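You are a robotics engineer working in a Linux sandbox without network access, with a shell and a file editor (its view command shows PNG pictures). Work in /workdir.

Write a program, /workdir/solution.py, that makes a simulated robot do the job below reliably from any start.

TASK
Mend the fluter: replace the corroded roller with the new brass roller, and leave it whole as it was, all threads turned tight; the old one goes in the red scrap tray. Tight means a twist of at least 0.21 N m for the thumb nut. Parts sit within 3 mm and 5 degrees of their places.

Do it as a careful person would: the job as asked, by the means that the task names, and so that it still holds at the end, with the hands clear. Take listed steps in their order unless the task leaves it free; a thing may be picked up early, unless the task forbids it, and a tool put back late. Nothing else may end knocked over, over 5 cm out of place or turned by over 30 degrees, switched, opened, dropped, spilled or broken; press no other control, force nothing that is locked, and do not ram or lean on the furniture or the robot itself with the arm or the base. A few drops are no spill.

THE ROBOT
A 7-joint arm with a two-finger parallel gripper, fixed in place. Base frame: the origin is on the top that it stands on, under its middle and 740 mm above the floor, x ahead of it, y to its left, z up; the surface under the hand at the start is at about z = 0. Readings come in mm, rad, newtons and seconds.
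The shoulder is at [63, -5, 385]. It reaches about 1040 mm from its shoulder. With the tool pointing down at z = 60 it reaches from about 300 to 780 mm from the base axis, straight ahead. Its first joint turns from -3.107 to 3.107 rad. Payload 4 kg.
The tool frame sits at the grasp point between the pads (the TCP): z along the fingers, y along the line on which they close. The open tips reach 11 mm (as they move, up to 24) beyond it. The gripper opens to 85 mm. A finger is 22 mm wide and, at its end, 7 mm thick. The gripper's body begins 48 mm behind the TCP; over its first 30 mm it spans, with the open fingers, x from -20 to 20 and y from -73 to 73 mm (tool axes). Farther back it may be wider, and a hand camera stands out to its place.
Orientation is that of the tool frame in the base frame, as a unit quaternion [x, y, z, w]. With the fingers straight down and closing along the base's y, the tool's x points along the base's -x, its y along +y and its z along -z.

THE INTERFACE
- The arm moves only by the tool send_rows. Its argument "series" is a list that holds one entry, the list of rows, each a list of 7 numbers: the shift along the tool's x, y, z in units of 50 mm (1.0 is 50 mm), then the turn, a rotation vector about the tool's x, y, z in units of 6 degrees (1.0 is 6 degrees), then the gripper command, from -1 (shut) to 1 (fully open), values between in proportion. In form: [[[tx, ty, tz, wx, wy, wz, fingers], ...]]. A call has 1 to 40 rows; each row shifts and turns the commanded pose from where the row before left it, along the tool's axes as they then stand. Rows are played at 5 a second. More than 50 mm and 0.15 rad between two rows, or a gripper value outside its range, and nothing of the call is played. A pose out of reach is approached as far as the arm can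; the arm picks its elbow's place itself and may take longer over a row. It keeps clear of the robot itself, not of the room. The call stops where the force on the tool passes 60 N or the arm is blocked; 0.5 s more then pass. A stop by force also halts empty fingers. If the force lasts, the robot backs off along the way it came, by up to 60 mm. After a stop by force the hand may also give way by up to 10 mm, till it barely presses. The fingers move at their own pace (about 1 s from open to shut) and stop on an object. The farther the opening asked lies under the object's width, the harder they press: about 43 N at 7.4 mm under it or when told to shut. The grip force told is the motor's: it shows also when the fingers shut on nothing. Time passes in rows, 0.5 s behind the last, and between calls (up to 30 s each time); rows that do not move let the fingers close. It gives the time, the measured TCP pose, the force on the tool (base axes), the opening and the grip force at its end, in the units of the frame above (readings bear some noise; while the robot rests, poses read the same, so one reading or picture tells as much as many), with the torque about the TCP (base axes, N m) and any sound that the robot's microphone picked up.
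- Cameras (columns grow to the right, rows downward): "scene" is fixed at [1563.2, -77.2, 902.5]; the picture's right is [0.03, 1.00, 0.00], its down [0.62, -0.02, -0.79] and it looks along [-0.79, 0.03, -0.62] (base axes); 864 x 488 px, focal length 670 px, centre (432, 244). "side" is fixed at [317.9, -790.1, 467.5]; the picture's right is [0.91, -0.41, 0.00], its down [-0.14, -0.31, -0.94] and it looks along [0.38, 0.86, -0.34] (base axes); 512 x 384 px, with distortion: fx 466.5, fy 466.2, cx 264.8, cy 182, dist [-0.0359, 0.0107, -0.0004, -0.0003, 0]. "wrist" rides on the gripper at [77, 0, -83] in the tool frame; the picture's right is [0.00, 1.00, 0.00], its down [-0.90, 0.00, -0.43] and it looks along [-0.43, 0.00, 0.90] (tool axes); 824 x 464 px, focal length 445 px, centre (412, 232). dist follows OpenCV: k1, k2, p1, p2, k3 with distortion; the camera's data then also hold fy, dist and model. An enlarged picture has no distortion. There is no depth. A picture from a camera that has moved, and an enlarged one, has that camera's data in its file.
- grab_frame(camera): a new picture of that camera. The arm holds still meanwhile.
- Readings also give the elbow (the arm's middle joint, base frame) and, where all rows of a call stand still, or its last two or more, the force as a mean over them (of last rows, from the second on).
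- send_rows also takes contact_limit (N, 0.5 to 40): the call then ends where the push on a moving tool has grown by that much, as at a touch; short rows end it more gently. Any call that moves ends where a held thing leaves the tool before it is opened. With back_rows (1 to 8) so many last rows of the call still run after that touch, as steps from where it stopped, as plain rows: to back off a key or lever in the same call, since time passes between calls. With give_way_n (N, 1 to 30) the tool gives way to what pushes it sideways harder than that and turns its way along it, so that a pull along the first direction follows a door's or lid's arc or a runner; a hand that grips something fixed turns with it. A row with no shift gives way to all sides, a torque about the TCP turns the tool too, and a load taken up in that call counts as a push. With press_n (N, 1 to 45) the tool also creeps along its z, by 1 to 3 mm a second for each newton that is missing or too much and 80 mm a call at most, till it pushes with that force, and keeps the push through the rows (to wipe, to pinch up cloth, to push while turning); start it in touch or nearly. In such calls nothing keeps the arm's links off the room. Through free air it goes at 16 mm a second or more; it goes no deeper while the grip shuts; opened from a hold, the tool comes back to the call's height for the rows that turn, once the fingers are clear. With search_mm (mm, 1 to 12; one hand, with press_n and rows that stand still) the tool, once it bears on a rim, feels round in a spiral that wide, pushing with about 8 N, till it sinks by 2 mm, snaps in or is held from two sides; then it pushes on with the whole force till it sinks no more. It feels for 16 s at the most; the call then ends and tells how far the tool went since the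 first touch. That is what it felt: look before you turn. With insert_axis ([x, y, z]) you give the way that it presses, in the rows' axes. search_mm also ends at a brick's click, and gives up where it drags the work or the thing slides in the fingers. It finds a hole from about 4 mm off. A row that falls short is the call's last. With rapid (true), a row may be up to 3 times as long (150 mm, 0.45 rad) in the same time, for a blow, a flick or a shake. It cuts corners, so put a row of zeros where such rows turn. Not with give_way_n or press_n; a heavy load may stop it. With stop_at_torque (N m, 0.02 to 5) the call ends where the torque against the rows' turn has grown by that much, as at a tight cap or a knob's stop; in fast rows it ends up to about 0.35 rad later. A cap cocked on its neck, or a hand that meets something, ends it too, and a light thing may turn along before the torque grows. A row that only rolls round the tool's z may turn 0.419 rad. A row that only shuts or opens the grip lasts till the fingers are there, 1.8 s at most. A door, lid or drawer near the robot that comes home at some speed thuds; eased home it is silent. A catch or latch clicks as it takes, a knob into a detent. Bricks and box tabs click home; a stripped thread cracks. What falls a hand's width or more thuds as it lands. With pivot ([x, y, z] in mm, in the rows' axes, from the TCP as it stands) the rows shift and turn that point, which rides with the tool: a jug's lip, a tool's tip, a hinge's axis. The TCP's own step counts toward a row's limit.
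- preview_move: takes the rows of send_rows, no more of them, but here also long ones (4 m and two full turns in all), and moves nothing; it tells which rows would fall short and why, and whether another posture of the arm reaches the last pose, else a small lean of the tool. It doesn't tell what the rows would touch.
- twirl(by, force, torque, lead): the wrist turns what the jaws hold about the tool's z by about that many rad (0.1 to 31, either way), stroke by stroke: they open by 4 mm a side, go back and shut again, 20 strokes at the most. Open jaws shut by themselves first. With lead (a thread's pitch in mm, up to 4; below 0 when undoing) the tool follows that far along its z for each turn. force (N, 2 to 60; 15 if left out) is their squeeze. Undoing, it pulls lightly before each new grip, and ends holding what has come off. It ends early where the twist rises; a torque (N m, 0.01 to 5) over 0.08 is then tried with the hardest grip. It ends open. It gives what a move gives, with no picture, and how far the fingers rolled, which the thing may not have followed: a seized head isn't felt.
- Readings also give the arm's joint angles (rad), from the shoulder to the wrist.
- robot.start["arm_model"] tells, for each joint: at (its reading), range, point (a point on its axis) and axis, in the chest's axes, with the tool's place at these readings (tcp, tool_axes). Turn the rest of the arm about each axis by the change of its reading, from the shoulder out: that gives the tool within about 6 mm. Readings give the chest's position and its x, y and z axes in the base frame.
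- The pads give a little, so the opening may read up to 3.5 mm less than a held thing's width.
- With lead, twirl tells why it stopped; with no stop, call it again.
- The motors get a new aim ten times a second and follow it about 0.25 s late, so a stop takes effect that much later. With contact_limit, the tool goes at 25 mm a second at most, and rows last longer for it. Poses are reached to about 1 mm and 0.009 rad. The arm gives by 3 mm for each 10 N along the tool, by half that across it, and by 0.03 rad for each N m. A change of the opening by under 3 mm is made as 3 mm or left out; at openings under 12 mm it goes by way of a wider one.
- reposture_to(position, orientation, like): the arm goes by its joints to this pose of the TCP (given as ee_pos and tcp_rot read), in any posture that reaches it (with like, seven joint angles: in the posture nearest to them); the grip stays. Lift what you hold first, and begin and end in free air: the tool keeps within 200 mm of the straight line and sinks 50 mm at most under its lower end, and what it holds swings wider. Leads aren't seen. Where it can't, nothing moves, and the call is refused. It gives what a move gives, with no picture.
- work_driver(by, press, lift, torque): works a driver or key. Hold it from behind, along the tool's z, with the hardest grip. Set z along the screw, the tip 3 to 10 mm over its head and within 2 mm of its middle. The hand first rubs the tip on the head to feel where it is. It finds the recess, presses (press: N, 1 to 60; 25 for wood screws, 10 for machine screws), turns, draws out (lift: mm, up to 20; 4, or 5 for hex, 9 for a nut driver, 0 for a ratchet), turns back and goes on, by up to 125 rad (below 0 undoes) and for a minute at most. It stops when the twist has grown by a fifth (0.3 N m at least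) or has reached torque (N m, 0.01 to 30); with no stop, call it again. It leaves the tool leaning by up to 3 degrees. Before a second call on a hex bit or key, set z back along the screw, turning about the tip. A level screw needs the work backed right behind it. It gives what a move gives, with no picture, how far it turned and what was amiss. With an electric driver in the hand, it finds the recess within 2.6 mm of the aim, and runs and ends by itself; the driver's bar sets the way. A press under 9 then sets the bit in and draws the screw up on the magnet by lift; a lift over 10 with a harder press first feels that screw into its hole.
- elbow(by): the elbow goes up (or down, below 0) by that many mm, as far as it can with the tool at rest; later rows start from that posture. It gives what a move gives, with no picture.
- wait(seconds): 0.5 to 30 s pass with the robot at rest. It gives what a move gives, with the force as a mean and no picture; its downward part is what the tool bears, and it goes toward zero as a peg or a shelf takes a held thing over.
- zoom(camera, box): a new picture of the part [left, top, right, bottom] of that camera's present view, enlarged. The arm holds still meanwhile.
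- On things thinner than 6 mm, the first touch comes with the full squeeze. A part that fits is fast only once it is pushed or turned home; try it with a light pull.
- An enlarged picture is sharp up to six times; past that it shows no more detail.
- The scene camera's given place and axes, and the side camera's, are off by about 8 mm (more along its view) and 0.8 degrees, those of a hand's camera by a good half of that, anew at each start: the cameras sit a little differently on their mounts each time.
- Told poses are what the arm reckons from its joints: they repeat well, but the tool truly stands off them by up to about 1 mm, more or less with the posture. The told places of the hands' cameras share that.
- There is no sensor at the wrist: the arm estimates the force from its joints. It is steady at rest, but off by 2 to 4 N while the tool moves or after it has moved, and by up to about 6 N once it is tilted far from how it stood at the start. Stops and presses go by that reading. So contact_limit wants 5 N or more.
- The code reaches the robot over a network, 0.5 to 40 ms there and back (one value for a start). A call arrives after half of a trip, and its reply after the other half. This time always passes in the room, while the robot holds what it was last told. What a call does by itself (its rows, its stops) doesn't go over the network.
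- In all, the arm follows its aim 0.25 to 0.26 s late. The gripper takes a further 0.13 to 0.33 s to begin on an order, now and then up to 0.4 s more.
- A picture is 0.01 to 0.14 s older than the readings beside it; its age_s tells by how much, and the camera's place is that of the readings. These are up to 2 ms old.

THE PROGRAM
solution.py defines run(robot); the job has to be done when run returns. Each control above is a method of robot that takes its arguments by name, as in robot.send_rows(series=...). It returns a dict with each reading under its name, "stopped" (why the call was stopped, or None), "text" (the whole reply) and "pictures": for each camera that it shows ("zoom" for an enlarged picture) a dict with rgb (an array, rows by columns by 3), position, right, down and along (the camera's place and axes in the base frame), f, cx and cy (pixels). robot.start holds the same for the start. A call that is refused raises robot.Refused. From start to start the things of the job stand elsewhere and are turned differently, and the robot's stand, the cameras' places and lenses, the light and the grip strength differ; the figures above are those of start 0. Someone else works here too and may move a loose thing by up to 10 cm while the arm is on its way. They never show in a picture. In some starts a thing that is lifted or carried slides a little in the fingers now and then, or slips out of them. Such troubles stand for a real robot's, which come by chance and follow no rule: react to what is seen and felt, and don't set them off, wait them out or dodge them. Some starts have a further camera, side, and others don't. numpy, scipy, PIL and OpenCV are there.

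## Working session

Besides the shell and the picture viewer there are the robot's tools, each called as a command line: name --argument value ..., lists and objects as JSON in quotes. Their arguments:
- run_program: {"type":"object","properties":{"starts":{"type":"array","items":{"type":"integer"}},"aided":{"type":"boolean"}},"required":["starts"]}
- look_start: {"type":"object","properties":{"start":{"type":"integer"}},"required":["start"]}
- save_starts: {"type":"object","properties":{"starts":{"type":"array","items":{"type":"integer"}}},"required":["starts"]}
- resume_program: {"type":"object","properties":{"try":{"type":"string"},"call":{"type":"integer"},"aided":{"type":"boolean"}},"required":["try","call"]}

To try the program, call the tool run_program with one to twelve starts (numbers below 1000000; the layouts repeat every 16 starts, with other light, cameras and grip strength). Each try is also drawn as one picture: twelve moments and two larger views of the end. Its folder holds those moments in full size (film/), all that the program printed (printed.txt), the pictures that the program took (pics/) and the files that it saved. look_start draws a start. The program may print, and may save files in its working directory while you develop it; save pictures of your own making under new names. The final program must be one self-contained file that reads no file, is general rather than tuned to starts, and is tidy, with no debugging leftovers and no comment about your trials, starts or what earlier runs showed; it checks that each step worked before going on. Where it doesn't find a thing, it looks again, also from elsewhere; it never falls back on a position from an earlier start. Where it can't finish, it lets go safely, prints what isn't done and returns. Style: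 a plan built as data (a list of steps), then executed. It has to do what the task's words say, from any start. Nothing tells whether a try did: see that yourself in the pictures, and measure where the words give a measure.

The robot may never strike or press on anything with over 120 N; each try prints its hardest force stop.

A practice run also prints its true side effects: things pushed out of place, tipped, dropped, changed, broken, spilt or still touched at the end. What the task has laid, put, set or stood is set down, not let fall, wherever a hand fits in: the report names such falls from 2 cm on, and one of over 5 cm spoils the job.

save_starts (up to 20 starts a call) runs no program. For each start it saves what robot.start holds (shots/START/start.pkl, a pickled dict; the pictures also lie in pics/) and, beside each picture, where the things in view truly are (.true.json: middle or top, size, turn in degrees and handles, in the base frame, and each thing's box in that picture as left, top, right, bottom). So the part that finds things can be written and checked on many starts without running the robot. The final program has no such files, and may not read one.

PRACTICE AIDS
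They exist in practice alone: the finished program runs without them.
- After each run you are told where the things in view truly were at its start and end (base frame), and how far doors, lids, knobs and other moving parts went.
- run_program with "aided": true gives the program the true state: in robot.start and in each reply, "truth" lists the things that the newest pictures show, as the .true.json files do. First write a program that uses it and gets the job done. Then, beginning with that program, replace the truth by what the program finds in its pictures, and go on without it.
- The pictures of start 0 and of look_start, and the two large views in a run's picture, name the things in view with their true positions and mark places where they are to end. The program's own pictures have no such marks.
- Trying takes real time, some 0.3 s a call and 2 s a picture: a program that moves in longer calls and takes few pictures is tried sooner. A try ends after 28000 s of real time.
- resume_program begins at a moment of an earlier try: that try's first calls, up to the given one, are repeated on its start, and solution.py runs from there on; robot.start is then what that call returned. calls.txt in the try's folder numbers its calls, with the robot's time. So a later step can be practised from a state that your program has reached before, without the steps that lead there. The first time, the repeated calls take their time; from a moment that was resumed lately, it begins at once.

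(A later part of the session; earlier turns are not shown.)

```bash
cd /workdir/dev; wc -l p*.py; cat p0_head.py p1_arm.py
```

```text
  101 p0_head.py
  225 p1_arm.py
  265 p2_shapes.py
  299 p3_fit.py
  412 p4_bench.py
  381 p5_job.py
 1683 total
"""Mend the fluter: swap its corroded roller for the new brass one and put it together again."""

import copy
from collections import namedtuple
from contextlib import suppress
from functools import lru_cache
from itertools import product

import cv2
import numpy as np
from scipy.spatial.transform import Rotation

# ----------------------------------------------------------------------------------------------
# Poses (4 x 4 matrices, mm and rad)
# ----------------------------------------------------------------------------------------------


def pose(x=0.0, y=0.0, z=0.0, turn=(0.0, 0.0, 0.0)):
    matrix = np.eye(4)
    matrix[:3, :3] = Rotation.from_rotvec(turn).as_matrix()
    matrix[:3, 3] = x, y, z
    return matrix


def flat(x, y, z, yaw=0.0):
    return pose(x, y, z, (0.0, 0.0, yaw))


def inverse(matrix):
    return np.linalg.inv(matrix)


def carry(matrix, points):
    return np.asarray(points, float) @ matrix[:3, :3].T + matrix[:3, 3]


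def turn_of(matrix):
    return Rotation.from_matrix(matrix[:3, :3]).as_rotvec()


def yaw_of(matrix):
    return np.arctan2(matrix[1, 0], matrix[0, 0])


def raised(matrix, by):
    return pose(z=by) @ matrix


def pitched(angle):
    return pose(turn=(0.0, angle, 0.0))


def tilt_of(matrix):
    return np.arccos(np.clip(matrix[2, 2], -1, 1))


def nudged(matrix, change):
    return matrix @ pose(*change[:3], change[3:])


def change_from(start, end):
    step = inverse(start) @ end
    return np.concatenate([step[:3, 3], turn_of(step)])


def wrap(angle):
    return (angle + np.pi) % (2 * np.pi) - np.pi


def length(vectors):
    return np.linalg.norm(vectors, axis=-1)


def grid(x=0, y=0, z=0, roll=0, pitch=0, yaw=0):
    """Poses for all combinations of the values given for the shifts and turns."""
    values = np.stack(np.meshgrid(x, y, z, roll, pitch, yaw, indexing="ij"), axis=-1).reshape(-1, 6).astype(float)
    poses = np.tile(np.eye(4), (len(values), 1, 1))
    poses[:, :3, :3], poses[:, :3, 3] = Rotation.from_euler("xyz", values[:, 3:]).as_matrix(), values[:, :3]
    return poses


def span(reach, step):
    count = int(round(reach / step))
    return step * np.arange(-count, count + 1)


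def spots_round(centre, reach, step):
    return grid(span(reach, step), span(reach, step))[:, :3, 3] + centre


FINGERS_DOWN = pose(turn=(np.pi, 0.0, 0.0))


def hand_at(x, y, z, yaw):
    """The tool pointing down, with its camera standing out in the direction yaw."""
    return flat(x, y, z, yaw) @ FINGERS_DOWN


class Trouble(Exception):
    """A step did not have the effect that it should have had."""


# ----------------------------------------------------------------------------------------------
# The arm
# ----------------------------------------------------------------------------------------------

FULL_OPENING = 85.0
ROWS_PER_CALL = 40
UPPER_ARM, FOREARM, WRIST_BEHIND_TOOL = 420.8, 314.4, 309.5
SHORTEST_STRETCH, LONGEST_STRETCH = 275.0, 730.0
WIDEST_WRIST_TURN = 2.7
TRAVEL_HEIGHT, OVERHEAD = 165.0, 380.0
APPROACH = 35.0


def tip_reach(opening):
    """How far the finger tips stand beyond the TCP."""
    return np.interp(opening, [0, 26, 30, 44, 54, 70, 85], [23.8, 23.6, 23.3, 21.6, 19.8, 15.8, 10.6])


class Arm:
    """Moves the tool to absolute poses. Rows are relative, so the commanded pose is tracked here."""

    def __init__(self, robot):
        self.robot = robot
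        self.reading = robot.start
        self.opening = min(self.width, FULL_OPENING)
        self.aim = self.pose
        self.doubt, self.failed_poses = 0.3, []
        self.shoulder = np.add(robot.start["chest position"], (robot.start["arm_model"]["point"][0][0], 0, 0))

    @property
    def pose(self):
        matrix = np.eye(4)
        matrix[:3, :3] = Rotation.from_quat(self.reading["tcp_rot"]).as_matrix()
        matrix[:3, 3] = self.reading["ee_pos"]
        return matrix

    @property
    def width(self):
        return self.reading["width"]

    @property
    def force(self):
        return np.array(self.reading.get("mean force") or self.reading["ft_force"], float)

    def adopt(self, reading):
        """Takes over a reading after which the commanded pose is not known."""
        self.reading = reading
        self.aim = self.pose
        self.doubt = 1.0

    def bearing(self, matrix):
        x, y, _ = matrix[:3, 3] - self.shoulder
        return np.arctan2(y, x)

    def stretch(self, matrix):
        """The way from the shoulder to the wrist with the tool at that pose."""
        return carry(matrix, (0, 0, -WRIST_BEHIND_TOOL)) - self.shoulder

    def within_reach(self, matrix):
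        """The pose, drawn in level toward the shoulder where it is too far; high poses keep some reserve."""
        x, y, z = self.stretch(matrix)
        longest = LONGEST_STRETCH - np.interp(matrix[2, 3], (110, 260), (0, 25))
        share = max(0.0, 1 - np.sqrt(max(longest ** 2 - z ** 2, 0.0)) / np.hypot(x, y))
        return pose(-share * x, -share * y) @ matrix

    def wrist_turn(self, matrix=None):
        """The tool's yaw from the arm's own plane, which is about the angle of the last joint."""
        if matrix is not None:
            return wrap(yaw_of(matrix) - self.bearing(matrix))
        joint = self.reading["joint angles"][6]
        return joint + wrap(self.wrist_turn(self.aim) - joint)

    def unwrung(self, matrix):
        """The pose, turned about the tool's axis as far as the last joint needs."""
        turn = self.wrist_turn(matrix)
        return matrix @ flat(0, 0, 0, turn - np.clip(turn, -WIDEST_WRIST_TURN, WIDEST_WRIST_TURN))

    def wrist_joints(self, matrix):
        """The last three joints' angles with the tool at that pose and the elbow up."""
        way, tool = self.stretch(matrix), matrix[:3, 2]
        far, outward = length(way), way[:2] / length(way[:2])
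        slope = np.arcsin(way[2] / far) \
            + np.arccos(min((UPPER_ARM ** 2 + far ** 2 - FOREARM ** 2) / (2 * UPPER_ARM * far), 1.0))
        forearm = way - UPPER_ARM * np.append(np.cos(slope) * outward, np.sin(slope))
        left = np.array([-outward[1], outward[0], 0])
        hinge = np.cross(forearm, tool) + left
        side = np.sign(hinge @ left)
        return (np.arccos(np.clip(side * hinge @ left / length(hinge), -1, 1)),
                side * np.arctan2(length(hinge), forearm @ tool),
                np.arctan2(side * hinge @ matrix[:3, 0], side * np.cross(tool, hinge) @ matrix[:3, 0]))

    def strain(self, matrix):
        """What speaks against that pose from the arm's side: the reach, the wrist's angles, and having failed near it."""
        swivel, bend, wrung = np.abs(self.wrist_joints(matrix))
        way, lean = self.stretch(matrix), length(matrix[:2, 2])
        failures = sum(length(failed[:2, 3] - matrix[:2, 3]) < 45 and np.sum(failed[:3, :3] * matrix[:3, :3]) > 2.9
                       for failed in self.failed_poses)
        return max(length(way) - LONGEST_STRETCH + 6 + 60 * lean, 0) + 0.3 * max(SHORTEST_STRETCH - length(way[:2]), 0) \
            + 10 * lean * max(swivel - 1.0, 0) + 100 * max(bend - 1.9 + 0.2 * lean, 0) \
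            + 20 * max(wrung - WIDEST_WRIST_TURN, 0) + 0.3 * wrung + 8 * failures

    def fail(self, goal, reason):
        self.failed_poses.append(goal)
        raise Trouble(reason)

    def row(self, start, end):
        step = inverse(start) @ end
        fingers = np.clip(2 * self.opening / FULL_OPENING - 1, -1, 1)
        return [float(v) for v in (*step[:3, 3] / 50, *np.degrees(turn_of(step)) / 6, fingers)]

    def play(self, poses, free=True, **options):
        """Goes through the poses. Returns whether it got to the last one without being stopped."""
        for first in range(0, len(poses), ROWS_PER_CALL):
            path = [self.aim] + poses[first:first + ROWS_PER_CALL]
            rows = [self.row(a, b) for a, b in zip(path, path[1:])]
            self.reading = self.robot.send_rows(series=[rows], **options)
            got = self.pose
            miss = got[:3, 3] - path[-1][:3, 3]
            twist = turn_of(got @ inverse(path[-1]))
            if self.reading["stopped"] or "out of reach" in self.reading["text"] \
                    or length(miss) > 6 or length(twist) > 0.05:
                self.stopped_on(path)
                if "left the tool" in (self.reading["stopped"] or ""):
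                    raise Trouble("the part slipped out of the fingers")
                return False
            self.aim = path[-1].copy()
            if free:
                gain = self.doubt / (self.doubt + (0.15 if "contact_limit" in options else 0.6))
                self.aim[:3, 3] += gain * miss
                self.aim[:3, :3] = Rotation.from_rotvec(0.7 * gain * twist).as_matrix() @ self.aim[:3, :3]
                self.doubt = (1 - gain) * self.doubt + 0.01
        return True

    def stopped_on(self, path):
        """After a touch the commanded pose lies on the rows' line; after other stops it is unknown."""
        got = self.pose
        way = path[-1][:3, 3] - path[0][:3, 3]
        straight = length(way) > 0.5 and length(turn_of(inverse(path[0]) @ path[-1])) < 0.02
        if straight and "on the row's line" in (self.reading["stopped"] or ""):
            way /= length(way)
            self.aim = path[0].copy()
            self.aim[:3, 3] += way * (way @ (got[:3, 3] - path[0][:3, 3]))
        else:
            self.adopt(self.reading)

    def line(self, goal, step=45.0, turn_step=0.14):
        """Poses along the straight line to the goal; the wrist turns the way that its joint allows."""
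        start = self.aim
        yaw_by = self.wrist_turn(goal) - self.wrist_turn() + wrap(self.bearing(goal) - self.bearing(start))
        if abs(wrap(yaw_by)) < 0.3:
            yaw_by = wrap(yaw_by)
        lean = turn_of(inverse(flat(0, 0, 0, yaw_by) @ start) @ goal)
        way = goal[:3, 3] - start[:3, 3]
        count = int(max(1, np.ceil(length(way) / step), np.ceil((abs(yaw_by) + length(lean)) / turn_step)))
        poses = []
        for share in np.arange(1, count + 1) / count:
            between = flat(0, 0, 0, share * yaw_by) @ start @ pose(turn=share * lean)
            between[:3, 3] = start[:3, 3] + share * way
            poses.append(between)
        return poses

    def move(self, goal, step=45.0, free=True):
        for _ in range(2):
            if self.play(self.line(goal, step), free):
                return
            if self.reading["stopped"]:
                self.fail(goal, "the arm was stopped (%s)" % self.reading["stopped"])
        if length(self.pose[:3, 3] - goal[:3, 3]) > 8:
            self.fail(goal, "the arm does not get to where it should")

    def feel(self, goal, step=1.5, limit=7.0, free=False):
        """Goes slowly to the goal. Returns whether it touched something on the way."""
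        return not self.play(self.line(goal, step), free, contact_limit=limit)

    def travel(self, goal, height=TRAVEL_HEIGHT):
        """Up to the height, across, and down to the goal."""
        if goal[2, 2] > -0.5:
            raise Trouble("the hand would have to lean too far")
        goal = self.within_reach(goal)
        height = max(height, goal[2, 3])
        if length(goal[:2, 3] - self.aim[:2, 3]) > 12 or length(turn_of(inverse(self.aim) @ goal)) > 0.15:
            self.rise(height)
            self.untwist()
            self.move(self.within_reach(raised(goal, height - goal[2, 3])))
        if length(change_from(self.aim, goal) * (1, 1, 1, 100, 100, 100)) > 1:
            self.descend(goal)

    def descend(self, goal):
        """Goes down among the things, where it expects to touch none."""
        if goal[2, 3] >= TRAVEL_HEIGHT:
            self.move(goal, 25.0)
        elif self.feel(goal, 5.0, 14.0, free=True) and length(self.pose[:3, 3] - goal[:3, 3]) > 6:
            self.fail(goal, "the hand met something on its way down")

    def rise(self, height, step=25.0):
        if self.aim[2, 3] < height - 1:
            self.move(self.within_reach(raised(self.aim, height - self.aim[2, 3])), step)

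    def untwist(self):
        """Where the elbow has swung aside or the wrist has flipped, takes up the plain posture high over the work."""
        _, _, swing, _, swivel, bend, _ = self.reading["joint angles"]
        if abs(swing) < 1.35 and abs(swivel) < 1.5 and bend > 0:
            return
        self.play(self.line(self.within_reach(raised(self.aim, OVERHEAD - self.aim[2, 3])), 25.0))
        bearing = self.bearing(self.aim)
        plain = flat(*self.shoulder[:2], 0, bearing) @ hand_at(500, 0, OVERHEAD, 0)
        with suppress(self.robot.Refused):
            self.adopt(self.robot.reposture_to(position=plain[:3, 3].tolist(), like=[bearing, 0.5, 0, 1.3, 0, 1.3, 0],
                                               orientation=Rotation.from_matrix(plain[:3, :3]).as_quat().tolist()))

    def grip(self, opening):
        self.opening = opening
        self.play([self.aim] * 2, free=False)

    def rest(self):
        self.play([self.aim], free=False)

    def roll(self, by, sink=0.0, pace=0.4, **options):
        """Turns the tool about its own axis, clockwise seen from above."""
        count = int(np.ceil(abs(by) / pace))
        start = self.aim
        return self.play([start @ pose(z=sink * k / count, turn=(0, 0, by * k / count))
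                          for k in range(1, count + 1)], free=False, **options)
```

```bash
cd /workdir/dev; cat p2_shapes.py p3_fit.py
```

```text
# ----------------------------------------------------------------------------------------------
# Shapes of the things. Board axes: x along the fluter toward its knob, z up from the table top.
# ----------------------------------------------------------------------------------------------


class Solid:
    """A box, or a cylinder about the given axis, whose ribs may stand out in its outline.

    A hole shows only its upper rim and hides nothing.
    """

    def __init__(self, centre, size, axis=None, edges=True, hole=False, ribs=0.0):
        self.centre = np.array(centre, float)
        self.half = np.array(size, float) / 2
        self.axis, self.edges, self.hole, self.ribs = axis, edges, hole, ribs

    def core(self):
        """Points all through the solid's inside."""
        return self.centre + self.half * grid(span(0.7, 0.1), span(0.7, 0.14))[:, :3, 3]

    def outline(self, eye, spacing):
        """Points on the edges that face the eye, and the edges' directions there."""
        eye = eye - self.centre
        parts = self.box_edges(eye, spacing) if self.axis is None else self.cylinder_edges(eye, spacing)
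        parts = list(parts) or [(np.zeros((0, 3)), np.zeros((0, 3)))]
        return np.vstack([p for p, _ in parts]) + self.centre, np.vstack([d for _, d in parts])

    def straight(self, through, axis, spacing):
        count = max(1, int(2 * self.half[axis] / spacing))
        direction = np.eye(3)[axis]
        along = (np.arange(count) + 1.0) / (count + 1) * 2 - 1
        return through + np.outer(along * self.half[axis], direction), np.tile(direction, (count, 1))

    def box_edges(self, eye, spacing):
        for axis in range(3):
            a, b = (axis + 1) % 3, (axis + 2) % 3
            for side_a, side_b in ((1, 1), (1, -1), (-1, 1), (-1, -1)):
                if side_a * eye[a] > self.half[a] or side_b * eye[b] > self.half[b]:
                    through = np.zeros(3)
                    through[a], through[b] = side_a * self.half[a], side_b * self.half[b]
                    yield self.straight(through, axis, spacing)

    def cylinder_edges(self, eye, spacing):
        axis, a, b = np.roll(np.eye(3), -self.axis, axis=0)
        radius, half = self.half @ a, self.half @ axis
        angles = np.linspace(0, 2 * np.pi, max(12, int(2 * np.pi * radius / spacing)), endpoint=False)
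        outward = np.outer(np.cos(angles), a) + np.outer(np.sin(angles), b)
        for side in (1, -1):
            shown = (side * (eye @ axis) > half) | ((outward @ eye > radius) & (not self.hole))
            yield (radius * outward + side * half * axis)[shown], np.cross(axis, outward)[shown]
        distance, radius = np.hypot(eye @ a, eye @ b), radius + self.ribs
        if distance > radius and not self.hole:
            for side in (1, -1):
                angle = np.arctan2(eye @ b, eye @ a) + side * np.arccos(radius / distance)
                yield self.straight(radius * (np.cos(angle) * a + np.sin(angle) * b), self.axis, spacing)

    def entry(self, starts, ends, margin=0.0):
        """The share of each segment at which it enters the solid, grown by the margin; 1 where it does not."""
        starts, ways = np.broadcast_to(starts - self.centre, ends.shape), ends - starts + 1e-9
        half = np.maximum(self.half + margin, 0.01)
        near, far = (-half - starts) / ways, (half - starts) / ways
        enter, leave = np.minimum(near, far).max(axis=1), np.maximum(near, far).min(axis=1)
        if self.axis is not None:
            across = [k for k in range(3) if k != self.axis]
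            s, w = starts[:, across], ways[:, across]
            a, b, c = (w * w).sum(1), (s * w).sum(1), (s * s).sum(1) - half[across[0]] ** 2
            root = np.sqrt(np.maximum(b * b - a * c, 0))
            enter, leave = np.maximum(enter, (-b - root) / a), np.minimum(leave, (-b + root) / a)
        enter = np.maximum(enter, 0)
        return np.where(enter < np.minimum(leave, 1), enter, 1.0)


class Line:
    """A single straight edge that hides nothing."""

    edges = hole = True

    def __init__(self, start, end):
        self.start, self.way = np.array(start, float), np.subtract(end, start, dtype=float)

    def outline(self, eye, spacing):
        count = max(1, int(length(self.way) / spacing))
        shares = (np.arange(count) + 0.5) / count
        return self.start + np.outer(shares, self.way), np.tile(self.way / length(self.way), (count, 1))


def block(x, y, bottom, top, size_x, size_y, **more):
    return Solid((x, y, (bottom + top) / 2), (size_x, size_y, top - bottom), **more)


def disc(x, y, bottom, top, diameter, **more):
    return block(x, y, bottom, top, diameter, diameter, axis=2, **more)


def shaft(left, right, diameter, **more):
    return Solid(((left + right) / 2, 0, 0), (right - left, diameter, diameter), axis=0, **more)


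class Body:
    """A rigid thing. Its pose is in the base frame, or in the tool's frame while it is held."""

    def __init__(self, name, solids, held=False):
        self.name, self.solids, self.held = name, solids, held
        self.pose = np.eye(4)

    def outline(self, eye, spacing):
        parts = [s.outline(eye, spacing) for s in self.solids if s.edges]
        return np.vstack([p for p, _ in parts]), np.vstack([d for _, d in parts])

    def skin(self):
        """Points all over the body."""
        eyes = 1e4 * grid((-1, 1), (-1, 0, 1), (-1, 0, 1))[:, :3, 3]
        return np.vstack([solid.outline(eye, 4.0)[0] for eye in eyes for solid in self.solids
                          if isinstance(solid, Solid)])

    def crosses(self, starts, ends, margin):
        hit = np.zeros(len(ends), bool)
        for solid in self.solids:
            if not solid.hole:
                hit |= solid.entry(starts, ends, margin) < 1
        return hit

    def contains(self, points, margin):
        points = carry(inverse(self.pose), points)
        return self.crosses(points, points + 0.01, margin)


MAT, MAT_SIZE, MAT_MIDDLE = 9.0, (720.0, 310.0), -15.0
STUDS = ((55.0, -17.0), (-55.0, 17.0))
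STUD_TOP = 111.0
CRADLES = {"new": (225.0, -5.0), "left": (-235.0, 95.0), "right": (225.0, 95.0)}
BARS = (-235.0, -5.0)


def board_solids():
    solids = [block(0, MAT_MIDDLE, 0, MAT, *MAT_SIZE)]
    for side in (1, -1):
        solids += [block(side * 83, y, MAT, 16, 24, 8) for y in (55, -55)]
        solids += [block(side * 100, 0, MAT, 16, 8, 24), block(BARS[0] + side * 30, BARS[1], MAT, 25.5, 10, 70)]
        for x, y in CRADLES.values():
            solids.append(block(x + side * 56, y, MAT, 29, 10, 24))
            solids += [block(x + side * 56, y + prong, 29, 39.5, 10, 7) for prong in (8.5, -8.5)]
    return solids


def stud_solids(x=0.0, y=0.0):
    return [disc(x, y, 90, STUD_TOP - 1.2, 8), disc(x, y, STUD_TOP - 1.2, STUD_TOP, 6)]


def frame_solids():
    solids = [block(0, 0, MAT, 21, 190, 100)]
    for x, y in STUDS:
        solids += [block(x, 0, 21, 42, 16, 56, edges=False)] + stud_solids(x, y)
        solids += [block(x, cheek, 21, 90, 16, 23.2) for cheek in (16.3, -16.3)]
    return solids


def roller_solids(knob=False):
    """Origin in the middle of the fluted part."""
    right = [shaft(45.2, 72.7, 8), shaft(72.7, 86, 39.4, ribs=0.2)] if knob else [shaft(45.2, 67, 8)]
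    return [shaft(-45.2, 45.2, 25.6, ribs=1.05), shaft(-67, -45.2, 8)] + right


def yoke_solids():
    """Origin in the middle of the upper face."""
    return [block(0, 0, -9, 0, 144, 54)] + [disc(x, y, -9, 0, 10.2, hole=True) for x, y in STUDS] \
        + [disc(x, 0, -21.5, -9, 7, edges=False) for x, _ in STUDS]


def nut_solids():
    """Origin in the middle of the upper face."""
    return [disc(0, 0, -9, 0, 29.2, ribs=0.3), disc(0, 0, -14, 0, 8.4, hole=True), disc(0, 0, -14, -9, 15)]


def tray_solids():
    """Origin under the middle of the floor; the round corners are left out."""
    solids = [block(0, 0, 0, 4, 172, 78, edges=False)]
    for side in (1, -1):
        solids += [block(0, side * 39, 0, 26, 172, 3, edges=False), block(side * 86, 0, 0, 26, 3, 78, edges=False)]
        for x, y, z in ((87.5, 40.5, 0.5), (89, 41, 25.5)):
            solids += [Line((-82, side * y, z), (82, side * y, z)), Line((side * x, -34, z), (side * x, 34, z))]
    return solids


def hand_solids(opening):
    """The edges of the pads, and rough hulls of fingers, gripper and camera, in the tool's axes."""
    tip, solids = tip_reach(opening), []
    for side in (1, -1):
        inner, outer = side * (opening / 2 + 0.35), side * (opening / 2 + 7.2)
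        solids += [Line((-11, inner, tip - 36), (-11, inner, tip - 6)), Line((-5, inner, tip), (5, inner, tip)),
                   Line((9.7, inner + side, tip - 1.3), (9.7, outer - side, tip - 1.3)),
                   Line((11, outer, tip - 36), (11, outer, tip - 5)),
                   Line((11, inner + 2 * side, tip - 37.5), (11, outer - side, tip - 37.5)),
                   block(0, side * (opening / 2 + 3.5), tip - 38, tip + 0.5, 23, 8.5, edges=False),
                   block(0, side * (opening / 2 + 11), tip - 60, tip - 8, 18, 9, edges=False),
                   block(0, side * (opening / 4 + 35), tip - 75, tip - 38, 40, 50 - opening / 4, edges=False)]
    return solids + [block(0, 0, -120, -46, 44, 146, edges=False)]


@lru_cache
def hand_undersides(opening):
    """Points on the faces of the hand that lead as it comes in along its axis, in the tool's axes."""
    profile = np.array([(0, 0, 10), (7, 0, 10), (13, 4, 7), (16, 12, 7), (20, 20, 7), (25, 30, 7), (31, 39, 13),
                        (49 - opening / 4, 62, 13), (67 - opening / 2, 85, 13)])
    profile = np.vstack([np.linspace(a, b, 3, endpoint=False) for a, b in zip(profile, profile[1:])])
    finger = [(x, outward, back) for outward, back, half in profile for x in np.linspace(-half, half, 5)]
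    finger += product((-11, 11), (0, 7), range(2, 18, 3))
    fingers = [(x, side * (opening / 2 + outward), tip_reach(opening) - back)
               for x, outward, back in finger for side in (1, -1)]
    body = [(x, y, z) for x, z in ((-55, -76), (-38, -62), (-20, -48), (0, -48), (20, -48), (42, -67), (64, -86),
                                   (88, -72), (100, -96)) for y in np.linspace(-20, 20, 7)]
    wrist = [(50 * np.cos(angle), 50 * np.sin(angle), z)
             for angle in np.arange(16) * np.pi / 8 for z in range(-315, -100, 52)]
    return np.vstack([np.array(fingers + body + wrist) - (0, 0, back) for back in (0, APPROACH / 2, APPROACH)])


class Relief:
    """The height of the things' tops over each millimetre of the board.

    The leaflet leans back behind the board; its foot is taken to be as near as the free point (base frame) lets it be.
    """

    CORNER, TOP = np.array([520, 320]), 300.0

    def __init__(self, board, bodies, free):
        self.to_grid = pose(*self.CORNER) @ inverse(board)
        x, y = np.indices(2 * self.CORNER) - self.CORNER[:, None, None]
        free_x, free_y, _ = carry(inverse(board), free)
        foot = np.maximum(155, free_y + 3 - 0.2 * np.abs(x - free_x))
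        self.heights = np.clip(2.0 * (y - foot), 0, 285) * (np.abs(x) < 330)
        for body in bodies:
            for solid in body.solids:
                if not solid.hole:
                    self.add(solid, self.to_grid @ body.pose)
        self.heights = cv2.GaussianBlur(self.heights, (0, 0), 1.0)

    def add(self, solid, place):
        middle, half = carry(place, solid.centre)[:2], np.abs(place[:2, :3]) @ solid.half
        low, high = (np.clip(end, 0, 2 * self.CORNER).astype(int) for end in (middle - half, middle + half + 2))
        patch = self.heights[low[0]:high[0], low[1]:high[1]]
        cells = np.indices(patch.shape + (1,)).reshape(3, -1).T + (*low, 0)
        entry = solid.entry(carry(inverse(place), cells + (0, 0, self.TOP)), carry(inverse(place), cells))
        np.maximum(patch, self.TOP * (1 - entry).reshape(patch.shape), out=patch)

    def depths(self, points, place):
        """How far the points, given in the axes of that place, lie under the relief."""
        points = carry(self.to_grid @ place, points)
        cells = np.clip(np.rint(points[:, :2]).astype(int), 0, 2 * self.CORNER - 1)
        return self.heights[cells[:, 0], cells[:, 1]] - points[:, 2]

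    def crowds(self, foot, reach):
        """Whether something stands up within that reach of the foot point (base frame)."""
        return self.depths(spots_round((0, 0, 3), reach, 5), pose(*foot)).max() > 0


def joined(name, bodies):
    """One rigid body from several that stand parallel, with the axes of the first."""
    whole = Body(name, [])
    for body in bodies:
        offset = (inverse(bodies[0].pose) @ body.pose)[:3, 3]
        for solid in copy.deepcopy(body.solids):
            solid.centre += offset
            whole.solids.append(solid)
    return whole

# ----------------------------------------------------------------------------------------------
# Fitting shapes to the edges in pictures
# ----------------------------------------------------------------------------------------------

PIXEL_NOISE = 1.5
FAINTEST_EDGE = 2.5
FEWEST_POINTS = 14


class View:
    """One picture with its camera; for the hand's camera also the tool's pose and the fingers."""

    def __init__(self, picture, mount=None, opening=None):
        rgb = np.ascontiguousarray(picture["rgb"])
        self.f, self.centre = picture["f"], np.array([picture["cx"], picture["cy"]]) - 0.5
        if picture.get("dist") is not None:
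            lens = np.array([[self.f, 0, self.centre[0]], [0, picture.get("fy", self.f), self.centre[1]], [0, 0, 1]])
            rgb = cv2.undistort(rgb, lens, np.array(picture["dist"], float), None,
                                np.array([[self.f, 0, self.centre[0]], [0, self.f, self.centre[1]], [0, 0, 1]]))
        self.image = cv2.GaussianBlur(rgb.astype(np.float32), (0, 0), 0.7)
        self.told = told_camera(picture)
        self.camera, self.tool, self.fingers = self.told, None, None
        self.edge_maps, self.novelty = {}, 1.0
        if mount is not None:
            self.tool = self.told @ inverse(mount)
            self.fingers = Body("fingers", hand_solids(opening), held=True)

    def halved(self):
        """The view at half the size, in which flutes and knurls close to the camera blur into outlines."""
        small = copy.copy(self)
        small.image = cv2.GaussianBlur(cv2.resize(self.image, None, fx=0.5, fy=0.5, interpolation=cv2.INTER_AREA),
                                       (0, 0), 0.6)
        small.f, small.centre, small.edge_maps = self.f / 2, (self.centre + 0.5) / 2 - 0.5, {}
        return small

    def beside(self, bodies):
        """The view with the edges of these bodies faded out of its edge maps."""
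        rest = copy.copy(self)
        rest.edge_maps, rest.novelty = {}, np.ones(self.image.shape[:2], np.float32)
        for body in bodies:
            _, _, pixels, normals = self.outline(body, bodies)
            for pixel, along in zip(pixels, 4 * normals[:, ::-1] * (1, -1)):
                cv2.line(rest.novelty, *np.rint([pixel - along, pixel + along]).astype(int).tolist(), 0.3, 4)
        return rest

    def place_of(self, body):
        return self.tool @ body.pose if body.held else body.pose

    def project(self, points, body_pose=np.eye(4)):
        seen = carry(inverse(self.camera) @ body_pose, points)
        return seen[..., :2] / np.maximum(seen[..., 2:], 1.0) * self.f + self.centre

    def inside(self, pixels, border=3):
        height, width = self.image.shape[:2]
        return ((pixels > border) & (pixels < np.array([width, height]) - 1 - border)).all(axis=-1)

    def colours(self, pixels):
        pixels = pixels.astype(np.float32)
        return cv2.remap(self.image, pixels[..., 0], pixels[..., 1], cv2.INTER_LINEAR,
                         borderMode=cv2.BORDER_REPLICATE)

    def unhidden(self, points, others):
        """Which points (base frame) lie in the picture and behind none of the bodies."""
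        shown = self.inside(self.project(points))
        for other in list(others) + [self.fingers] * (self.fingers is not None):
            to_other = inverse(self.place_of(other))
            shown[shown] = ~other.crosses(carry(to_other, self.camera[:3, 3]), carry(to_other, points[shown]), -0.35)
        return shown

    def outline(self, body, others):
        """The body's visible edge points and directions (its own axes), and their pixels and normals."""
        place = self.place_of(body)
        eye = carry(inverse(place), self.camera[:3, 3])
        points, directions = body.outline(eye, 6.0 * min(length(eye), 400.0) / self.f)
        shown = self.inside(self.project(points, place)) if body is self.fingers else \
            self.unhidden(carry(place, points), [body] + [o for o in others if o is not body])
        points, directions = points[shown], directions[shown]
        pixels = self.project(points, place)
        along = self.project(points + 0.1 * directions, place) - pixels
        clear = length(along) > 0.025 * self.f / length(points - eye)
        along = along[clear] / length(along[clear])[:, None]
        return points[clear], directions[clear], pixels[clear], along[:, ::-1] * (1, -1)

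    def edges_near(self, pixels, normals, reach):
        """For each pixel the offset along its normal to the likeliest edge, and that edge's strength."""
        if len(pixels) == 0:
            return np.zeros(0), np.zeros(0)
        offsets = np.arange(-reach - 1.5, reach + 1.51, 0.5)
        line = pixels[:, None] + offsets[None, :, None] * normals[:, None]
        along = (normals[:, ::-1] * (1, -1))[:, None]
        profile = np.mean([self.colours(line + k * along) for k in (-2, -1, 0, 1, 2)], axis=0)
        slope = length(profile[:, 2:] - profile[:, :-2]) / np.sqrt(3)
        before, here, after = slope[:, :-2], slope[:, 1:-1], slope[:, 2:]
        offsets = offsets[2:-2]
        merit = np.sqrt(np.minimum(here, 30)) * np.exp(-0.5 * (offsets / reach) ** 2)
        merit *= (here >= before) & (here > after) & (here > FAINTEST_EDGE)
        best = np.arange(len(pixels)), merit.argmax(axis=1)
        fine = 0.25 * (after[best] - before[best]) / np.maximum(2 * here[best] - before[best] - after[best], 1e-3)
        return offsets[best[1]] + np.clip(fine, -0.25, 0.25), here[best] * (merit[best] > 0)

    def support(self, body, others):
        """The share of the body's visible edges that the picture shows; a body all but hidden gets none."""
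        _, directions, pixels, normals = self.outline(body, others)
        if len(pixels) < FEWEST_POINTS:
            return 0.0
        offsets, strengths = self.edges_near(pixels, normals, 2.0)
        return float(balanced(directions) @ (np.minimum(strengths / 6, 1) * np.clip(2.2 - np.abs(offsets), 0, 1)))

    def exposure(self, body, others):
        """The share of the body's outline that nothing else hides."""
        eye = carry(inverse(body.pose), self.camera[:3, 3])
        return self.unhidden(carry(body.pose, body.outline(eye, 4.0)[0]), [o for o in others if o is not body]).mean()

    def edge_map(self, slack):
        """For each of eight directions, how clear an edge runs that way within slack pixels."""
        if slack not in self.edge_maps:
            dx, dy = (cv2.Sobel(self.image, cv2.CV_32F, *order, scale=0.25) for order in ((1, 0), (0, 1)))
            xx, yy, xy = (dx * dx).mean(axis=2), (dy * dy).mean(axis=2), (dx * dy).mean(axis=2)
            strength, direction = np.sqrt(xx + yy), 0.5 * np.arctan2(-2 * xy, yy - xx)
            clearness = self.novelty * strength ** 2 / (strength ** 2 + 12.0 ** 2)
            window = cv2.getStructuringElement(cv2.MORPH_ELLIPSE, (2 * slack + 1,) * 2)
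            maps = [cv2.dilate(clearness * np.clip(5 * np.cos(2 * (direction - k * np.pi / 8)) - 3.6, 0, 1), window)
                    for k in range(8)]
            self.edge_maps[slack] = np.pad(maps, ((0, 0), (1, 1), (1, 1)), constant_values=0.3).astype(np.float32)
        return self.edge_maps[slack]

    def likeness(self, points, directions, places, slack):
        """For each place (base frame), how well the picture shows the edge points there."""
        maps, weights, scores = self.edge_map(slack), balanced(directions), []
        for first in range(0, len(places), 4000):
            seen = (inverse(self.camera) @ places[first:first + 4000]).astype(np.float32)
            x, y, z = (seen[:, :3, :3] @ points.T.astype(np.float32) + seen[:, :3, 3:]).transpose(1, 0, 2)
            dx, dy, dz = (seen[:, :3, :3] @ directions.T.astype(np.float32)).transpose(1, 0, 2)
            x, y = x / np.maximum(z, 1), y / np.maximum(z, 1)
            slot = np.rint(np.arctan2(dy - y * dz, dx - x * dz) * (8 / np.pi)).astype(int) % 8
            columns = np.clip(x * self.f + (self.centre[0] + 1.5), 0, maps.shape[2] - 1).astype(int)
            rows = np.clip(y * self.f + (self.centre[1] + 1.5), 0, maps.shape[1] - 1).astype(int)
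            scores.append(maps[slot, rows, columns] @ weights)
        return np.concatenate(scores)

    def slack_for(self, place, step):
        """The pixels that half a step of a search makes at that place."""
        return int(np.clip(round(0.5 * step * self.f / length(place[:3, 3] - self.camera[:3, 3])), 1, 12))


def balanced(directions):
    """Weights that let the edges along a body count as much as those across it."""
    along = np.abs(directions[:, 0]) > 0.7
    weights = 1 / (np.where(along, along.sum(), (~along).sum()) + 4.0)
    return weights / weights.sum()


def told_camera(picture):
    matrix = np.eye(4)
    axes = np.column_stack([picture["right"], picture["down"], picture["along"]])
    matrix[:3, :3] = Rotation.from_matrix(axes).as_matrix()
    matrix[:3, 3] = picture["position"]
    return matrix


def leverage(frame, points, pulls):
    """How the residuals change as the frame moves and turns in its own axes with the points fixed to it."""
    points, pulls = carry(inverse(frame), points), pulls @ frame[:3, :3]
    return np.hstack([pulls, np.cross(points, pulls)])


def fit(views, loose, others, reaches=(6, 4, 2.5, 2), mount_error=None, fingers=False):
    """Moves the loose bodies, given as {body: (expected pose, spread of its six freedoms)}, onto the edges.

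    With mount_error, the hand camera's error on its mount is fitted too, and returned.
    """
    calibrating = mount_error is not None
    slots = {body: slice(6 * k, 6 * k + 6) for k, body in enumerate(loose)}
    spreads = [spread for _, spread in loose.values()]
    slack = {view: np.eye(4) for view in views}
    if calibrating:
        spreads += [[5, 5, 5, 0.01, 0.01, 0.01]] + [[0.3, 0.3, 0.3, 1e-3, 1e-3, 1e-3]] * len(views)
        slots.update({key: slice(6 * k, 6 * k + 6) for k, key in enumerate(["mount", *views], len(loose))})
    stiffness = 1 / np.concatenate(spreads).astype(float) ** 2
    for reach in reaches:
        matches = []
        for view in views:
            for body in list(loose) + [view.fingers] * fingers:
                points, _, pixels, normals = view.outline(body, others)
                offsets, strengths = view.edges_near(pixels, normals, reach)
                weights = np.minimum(strengths / 10, 1)
                matches.append((view, body, points, normals, (pixels * normals).sum(1) + offsets, weights))
        for _ in range(4):
            drift = [change_from(expected, body.pose) for body, (expected, _) in loose.items()]
            if calibrating:
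                drift += [change_from(np.eye(4), m) for m in (mount_error, *slack.values())]
            normal, push = np.diag(stiffness), -stiffness * np.concatenate(drift)
            for view, body, points, normals, targets, weights in matches:
                place = view.place_of(body) if body.held else slack[view] @ body.pose
                points = carry(place, points)
                pixels = view.project(points)
                misses = (pixels * normals).sum(1) - targets
                depths = carry(inverse(view.camera), points)[:, 2:]
                outward = ((pixels - view.centre) * normals).sum(1, keepdims=True)
                pulls = np.hstack([view.f * normals, -outward]) / depths @ view.camera[:3, :3].T
                slopes = np.zeros((len(points), len(stiffness)))
                if body in slots:
                    slopes[:, slots[body]] = leverage(place, points, pulls)
                if calibrating:
                    slopes[:, slots["mount"]] = -leverage(view.camera, points, pulls)
                    slopes[:, slots[view]] = leverage(slack[view], points, pulls) * (not body.held)
                trust = weights / (1 + (misses / (0.35 * reach)) ** 2) ** 2 / PIXEL_NOISE ** 2
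                normal += slopes.T @ (slopes * trust[:, None])
                push -= slopes.T @ (misses * trust)
            change = np.linalg.solve(normal, push)
            for body in loose:
                body.pose = nudged(body.pose, change[slots[body]])
            if calibrating:
                mount_error = nudged(mount_error, change[slots["mount"]])
                for view in views:
                    slack[view] = nudged(slack[view], change[slots[view]])
                    view.camera = view.told @ mount_error
    return mount_error


def peaks(poses, scores, points, apart, count):
    """The best poses, no two of which put the points at nearly the same places."""
    order = np.argsort(-scores)[:3000]
    corners = points[:: max(1, len(points) // 8)]
    places = corners @ poses[order, :3, :3].transpose(0, 2, 1) + poses[order, None, :3, 3]
    found = []
    while len(order) and len(found) < count:
        found.append(poses[order[0]])
        other = length(places - places[0]).max(axis=1) > apart
        order, places = order[other], places[other]
    return found


def locate(view, body, others, reach, spread, step=1.5):
    """Searches round the body's pose, so far in each freedom, and fits it. Returns the support."""
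    start = body.pose
    points, directions, _, _ = view.outline(body, others)
    if len(points) < FEWEST_POINTS:
        return 0.0
    steps = [step] * 3 + [step / max(length(points).max(), 30.0)] * 3
    poses = start @ grid(*[span(*pair) for pair in zip(reach, steps)])
    places = view.tool @ poses if body.held else poses
    scores = view.likeness(points, directions, places, view.slack_for(view.place_of(body), step))
    scores -= 0.002 * length(poses[:, :3, 3] - start[:3, 3])
    results = []
    for candidate in [start] + peaks(poses, scores, points, 1.5 * step, 5):
        body.pose = candidate
        fit([view], {body: (candidate, spread)}, others, (4, 2.5, 2))
        results.append((view.support(body, others), body.pose))
    support, body.pose = max(results, key=lambda result: result[0])
    return support


def sightings(view, body, spots, yaws, step, count, lie=np.eye(4)):
    """The likeliest poses of the body, lying that way at one of the spots and turned by one of the yaws."""
    upward = lie[2, :3]
    points, directions = body.outline(1e4 * upward, 2.0)
    level = np.flatnonzero(np.abs(directions @ upward) < 0.9)
    level = level[::max(1, len(level) // 70)]
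    points, directions = points[level], directions[level]
    spots = spots[view.inside(view.project(spots))]
    if len(spots) == 0:
        return []
    poses = np.tile(grid(yaw=yaws) @ lie, (len(spots), 1, 1))
    poses[:, :3, 3] += np.repeat(spots, len(yaws), axis=0)
    slack = view.slack_for(flat(*np.median(spots, axis=0)), 1.4 * step)
    clutter = view.likeness(points, np.cross(directions, upward), poses, slack)
    return peaks(poses, view.likeness(points, directions, poses, slack) - 0.7 * clutter, points, 4 * step, count)


def triangulate(views, body, sighting, rises, slopes):
    """Of the poses that look like the sighting from the last view, the one that all views show best."""
    eye, ends = views[-1].camera[:3, 3], carry(sighting, [(-45, 0, 0), (45, 0, 0)])
    levels = np.reshape([ends[:, 2] + rise + slope * np.array([-45, 45]) for rise in rises for slope in slopes],
                        (-1, 2, 1))
    ends = eye + (ends - eye) * (levels - eye[2]) / (ends[:, 2:] - eye[2])
    way = ends[:, 1] - ends[:, 0]
    roll = np.full(len(way), np.arctan2(sighting[2, 1], sighting[2, 2]))
    turns = np.column_stack([roll, -np.arcsin(way[:, 2] / length(way)), np.arctan2(way[:, 1], way[:, 0])])
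    poses = np.tile(np.eye(4), (len(way), 1, 1))
    poses[:, :3, :3], poses[:, :3, 3] = Rotation.from_euler("xyz", turns).as_matrix(), ends.mean(axis=1)
    scores = -0.05 * np.abs(turns[:, 1])
    for view in views:
        points, directions = body.outline(carry(inverse(sighting), view.camera[:3, 3]), 4.0)
        scores += view.likeness(points, directions, poses, 2)
    return poses[scores.argmax()]


def best_shifted(views, body, others, starts, count):
    """Shifts each start to where all views show the body best. Returns the best few."""
    shifts, results = grid(span(15, 2.5), span(15, 2.5), span(9, 3)), []
    for body.pose in starts:
        poses = shifts @ body.pose
        outlines = [view.outline(body, others)[:2] for view in views]
        scores = np.sum([view.likeness(*outline, poses, 2) if len(outline[0]) >= FEWEST_POINTS
                         else np.full(len(poses), 0.3) for view, outline in zip(views, outlines)], axis=0)
        results.append((scores.max(), poses[scores.argmax()]))
    return [found for _, found in sorted(results, key=lambda result: -result[0])[:count]]
```

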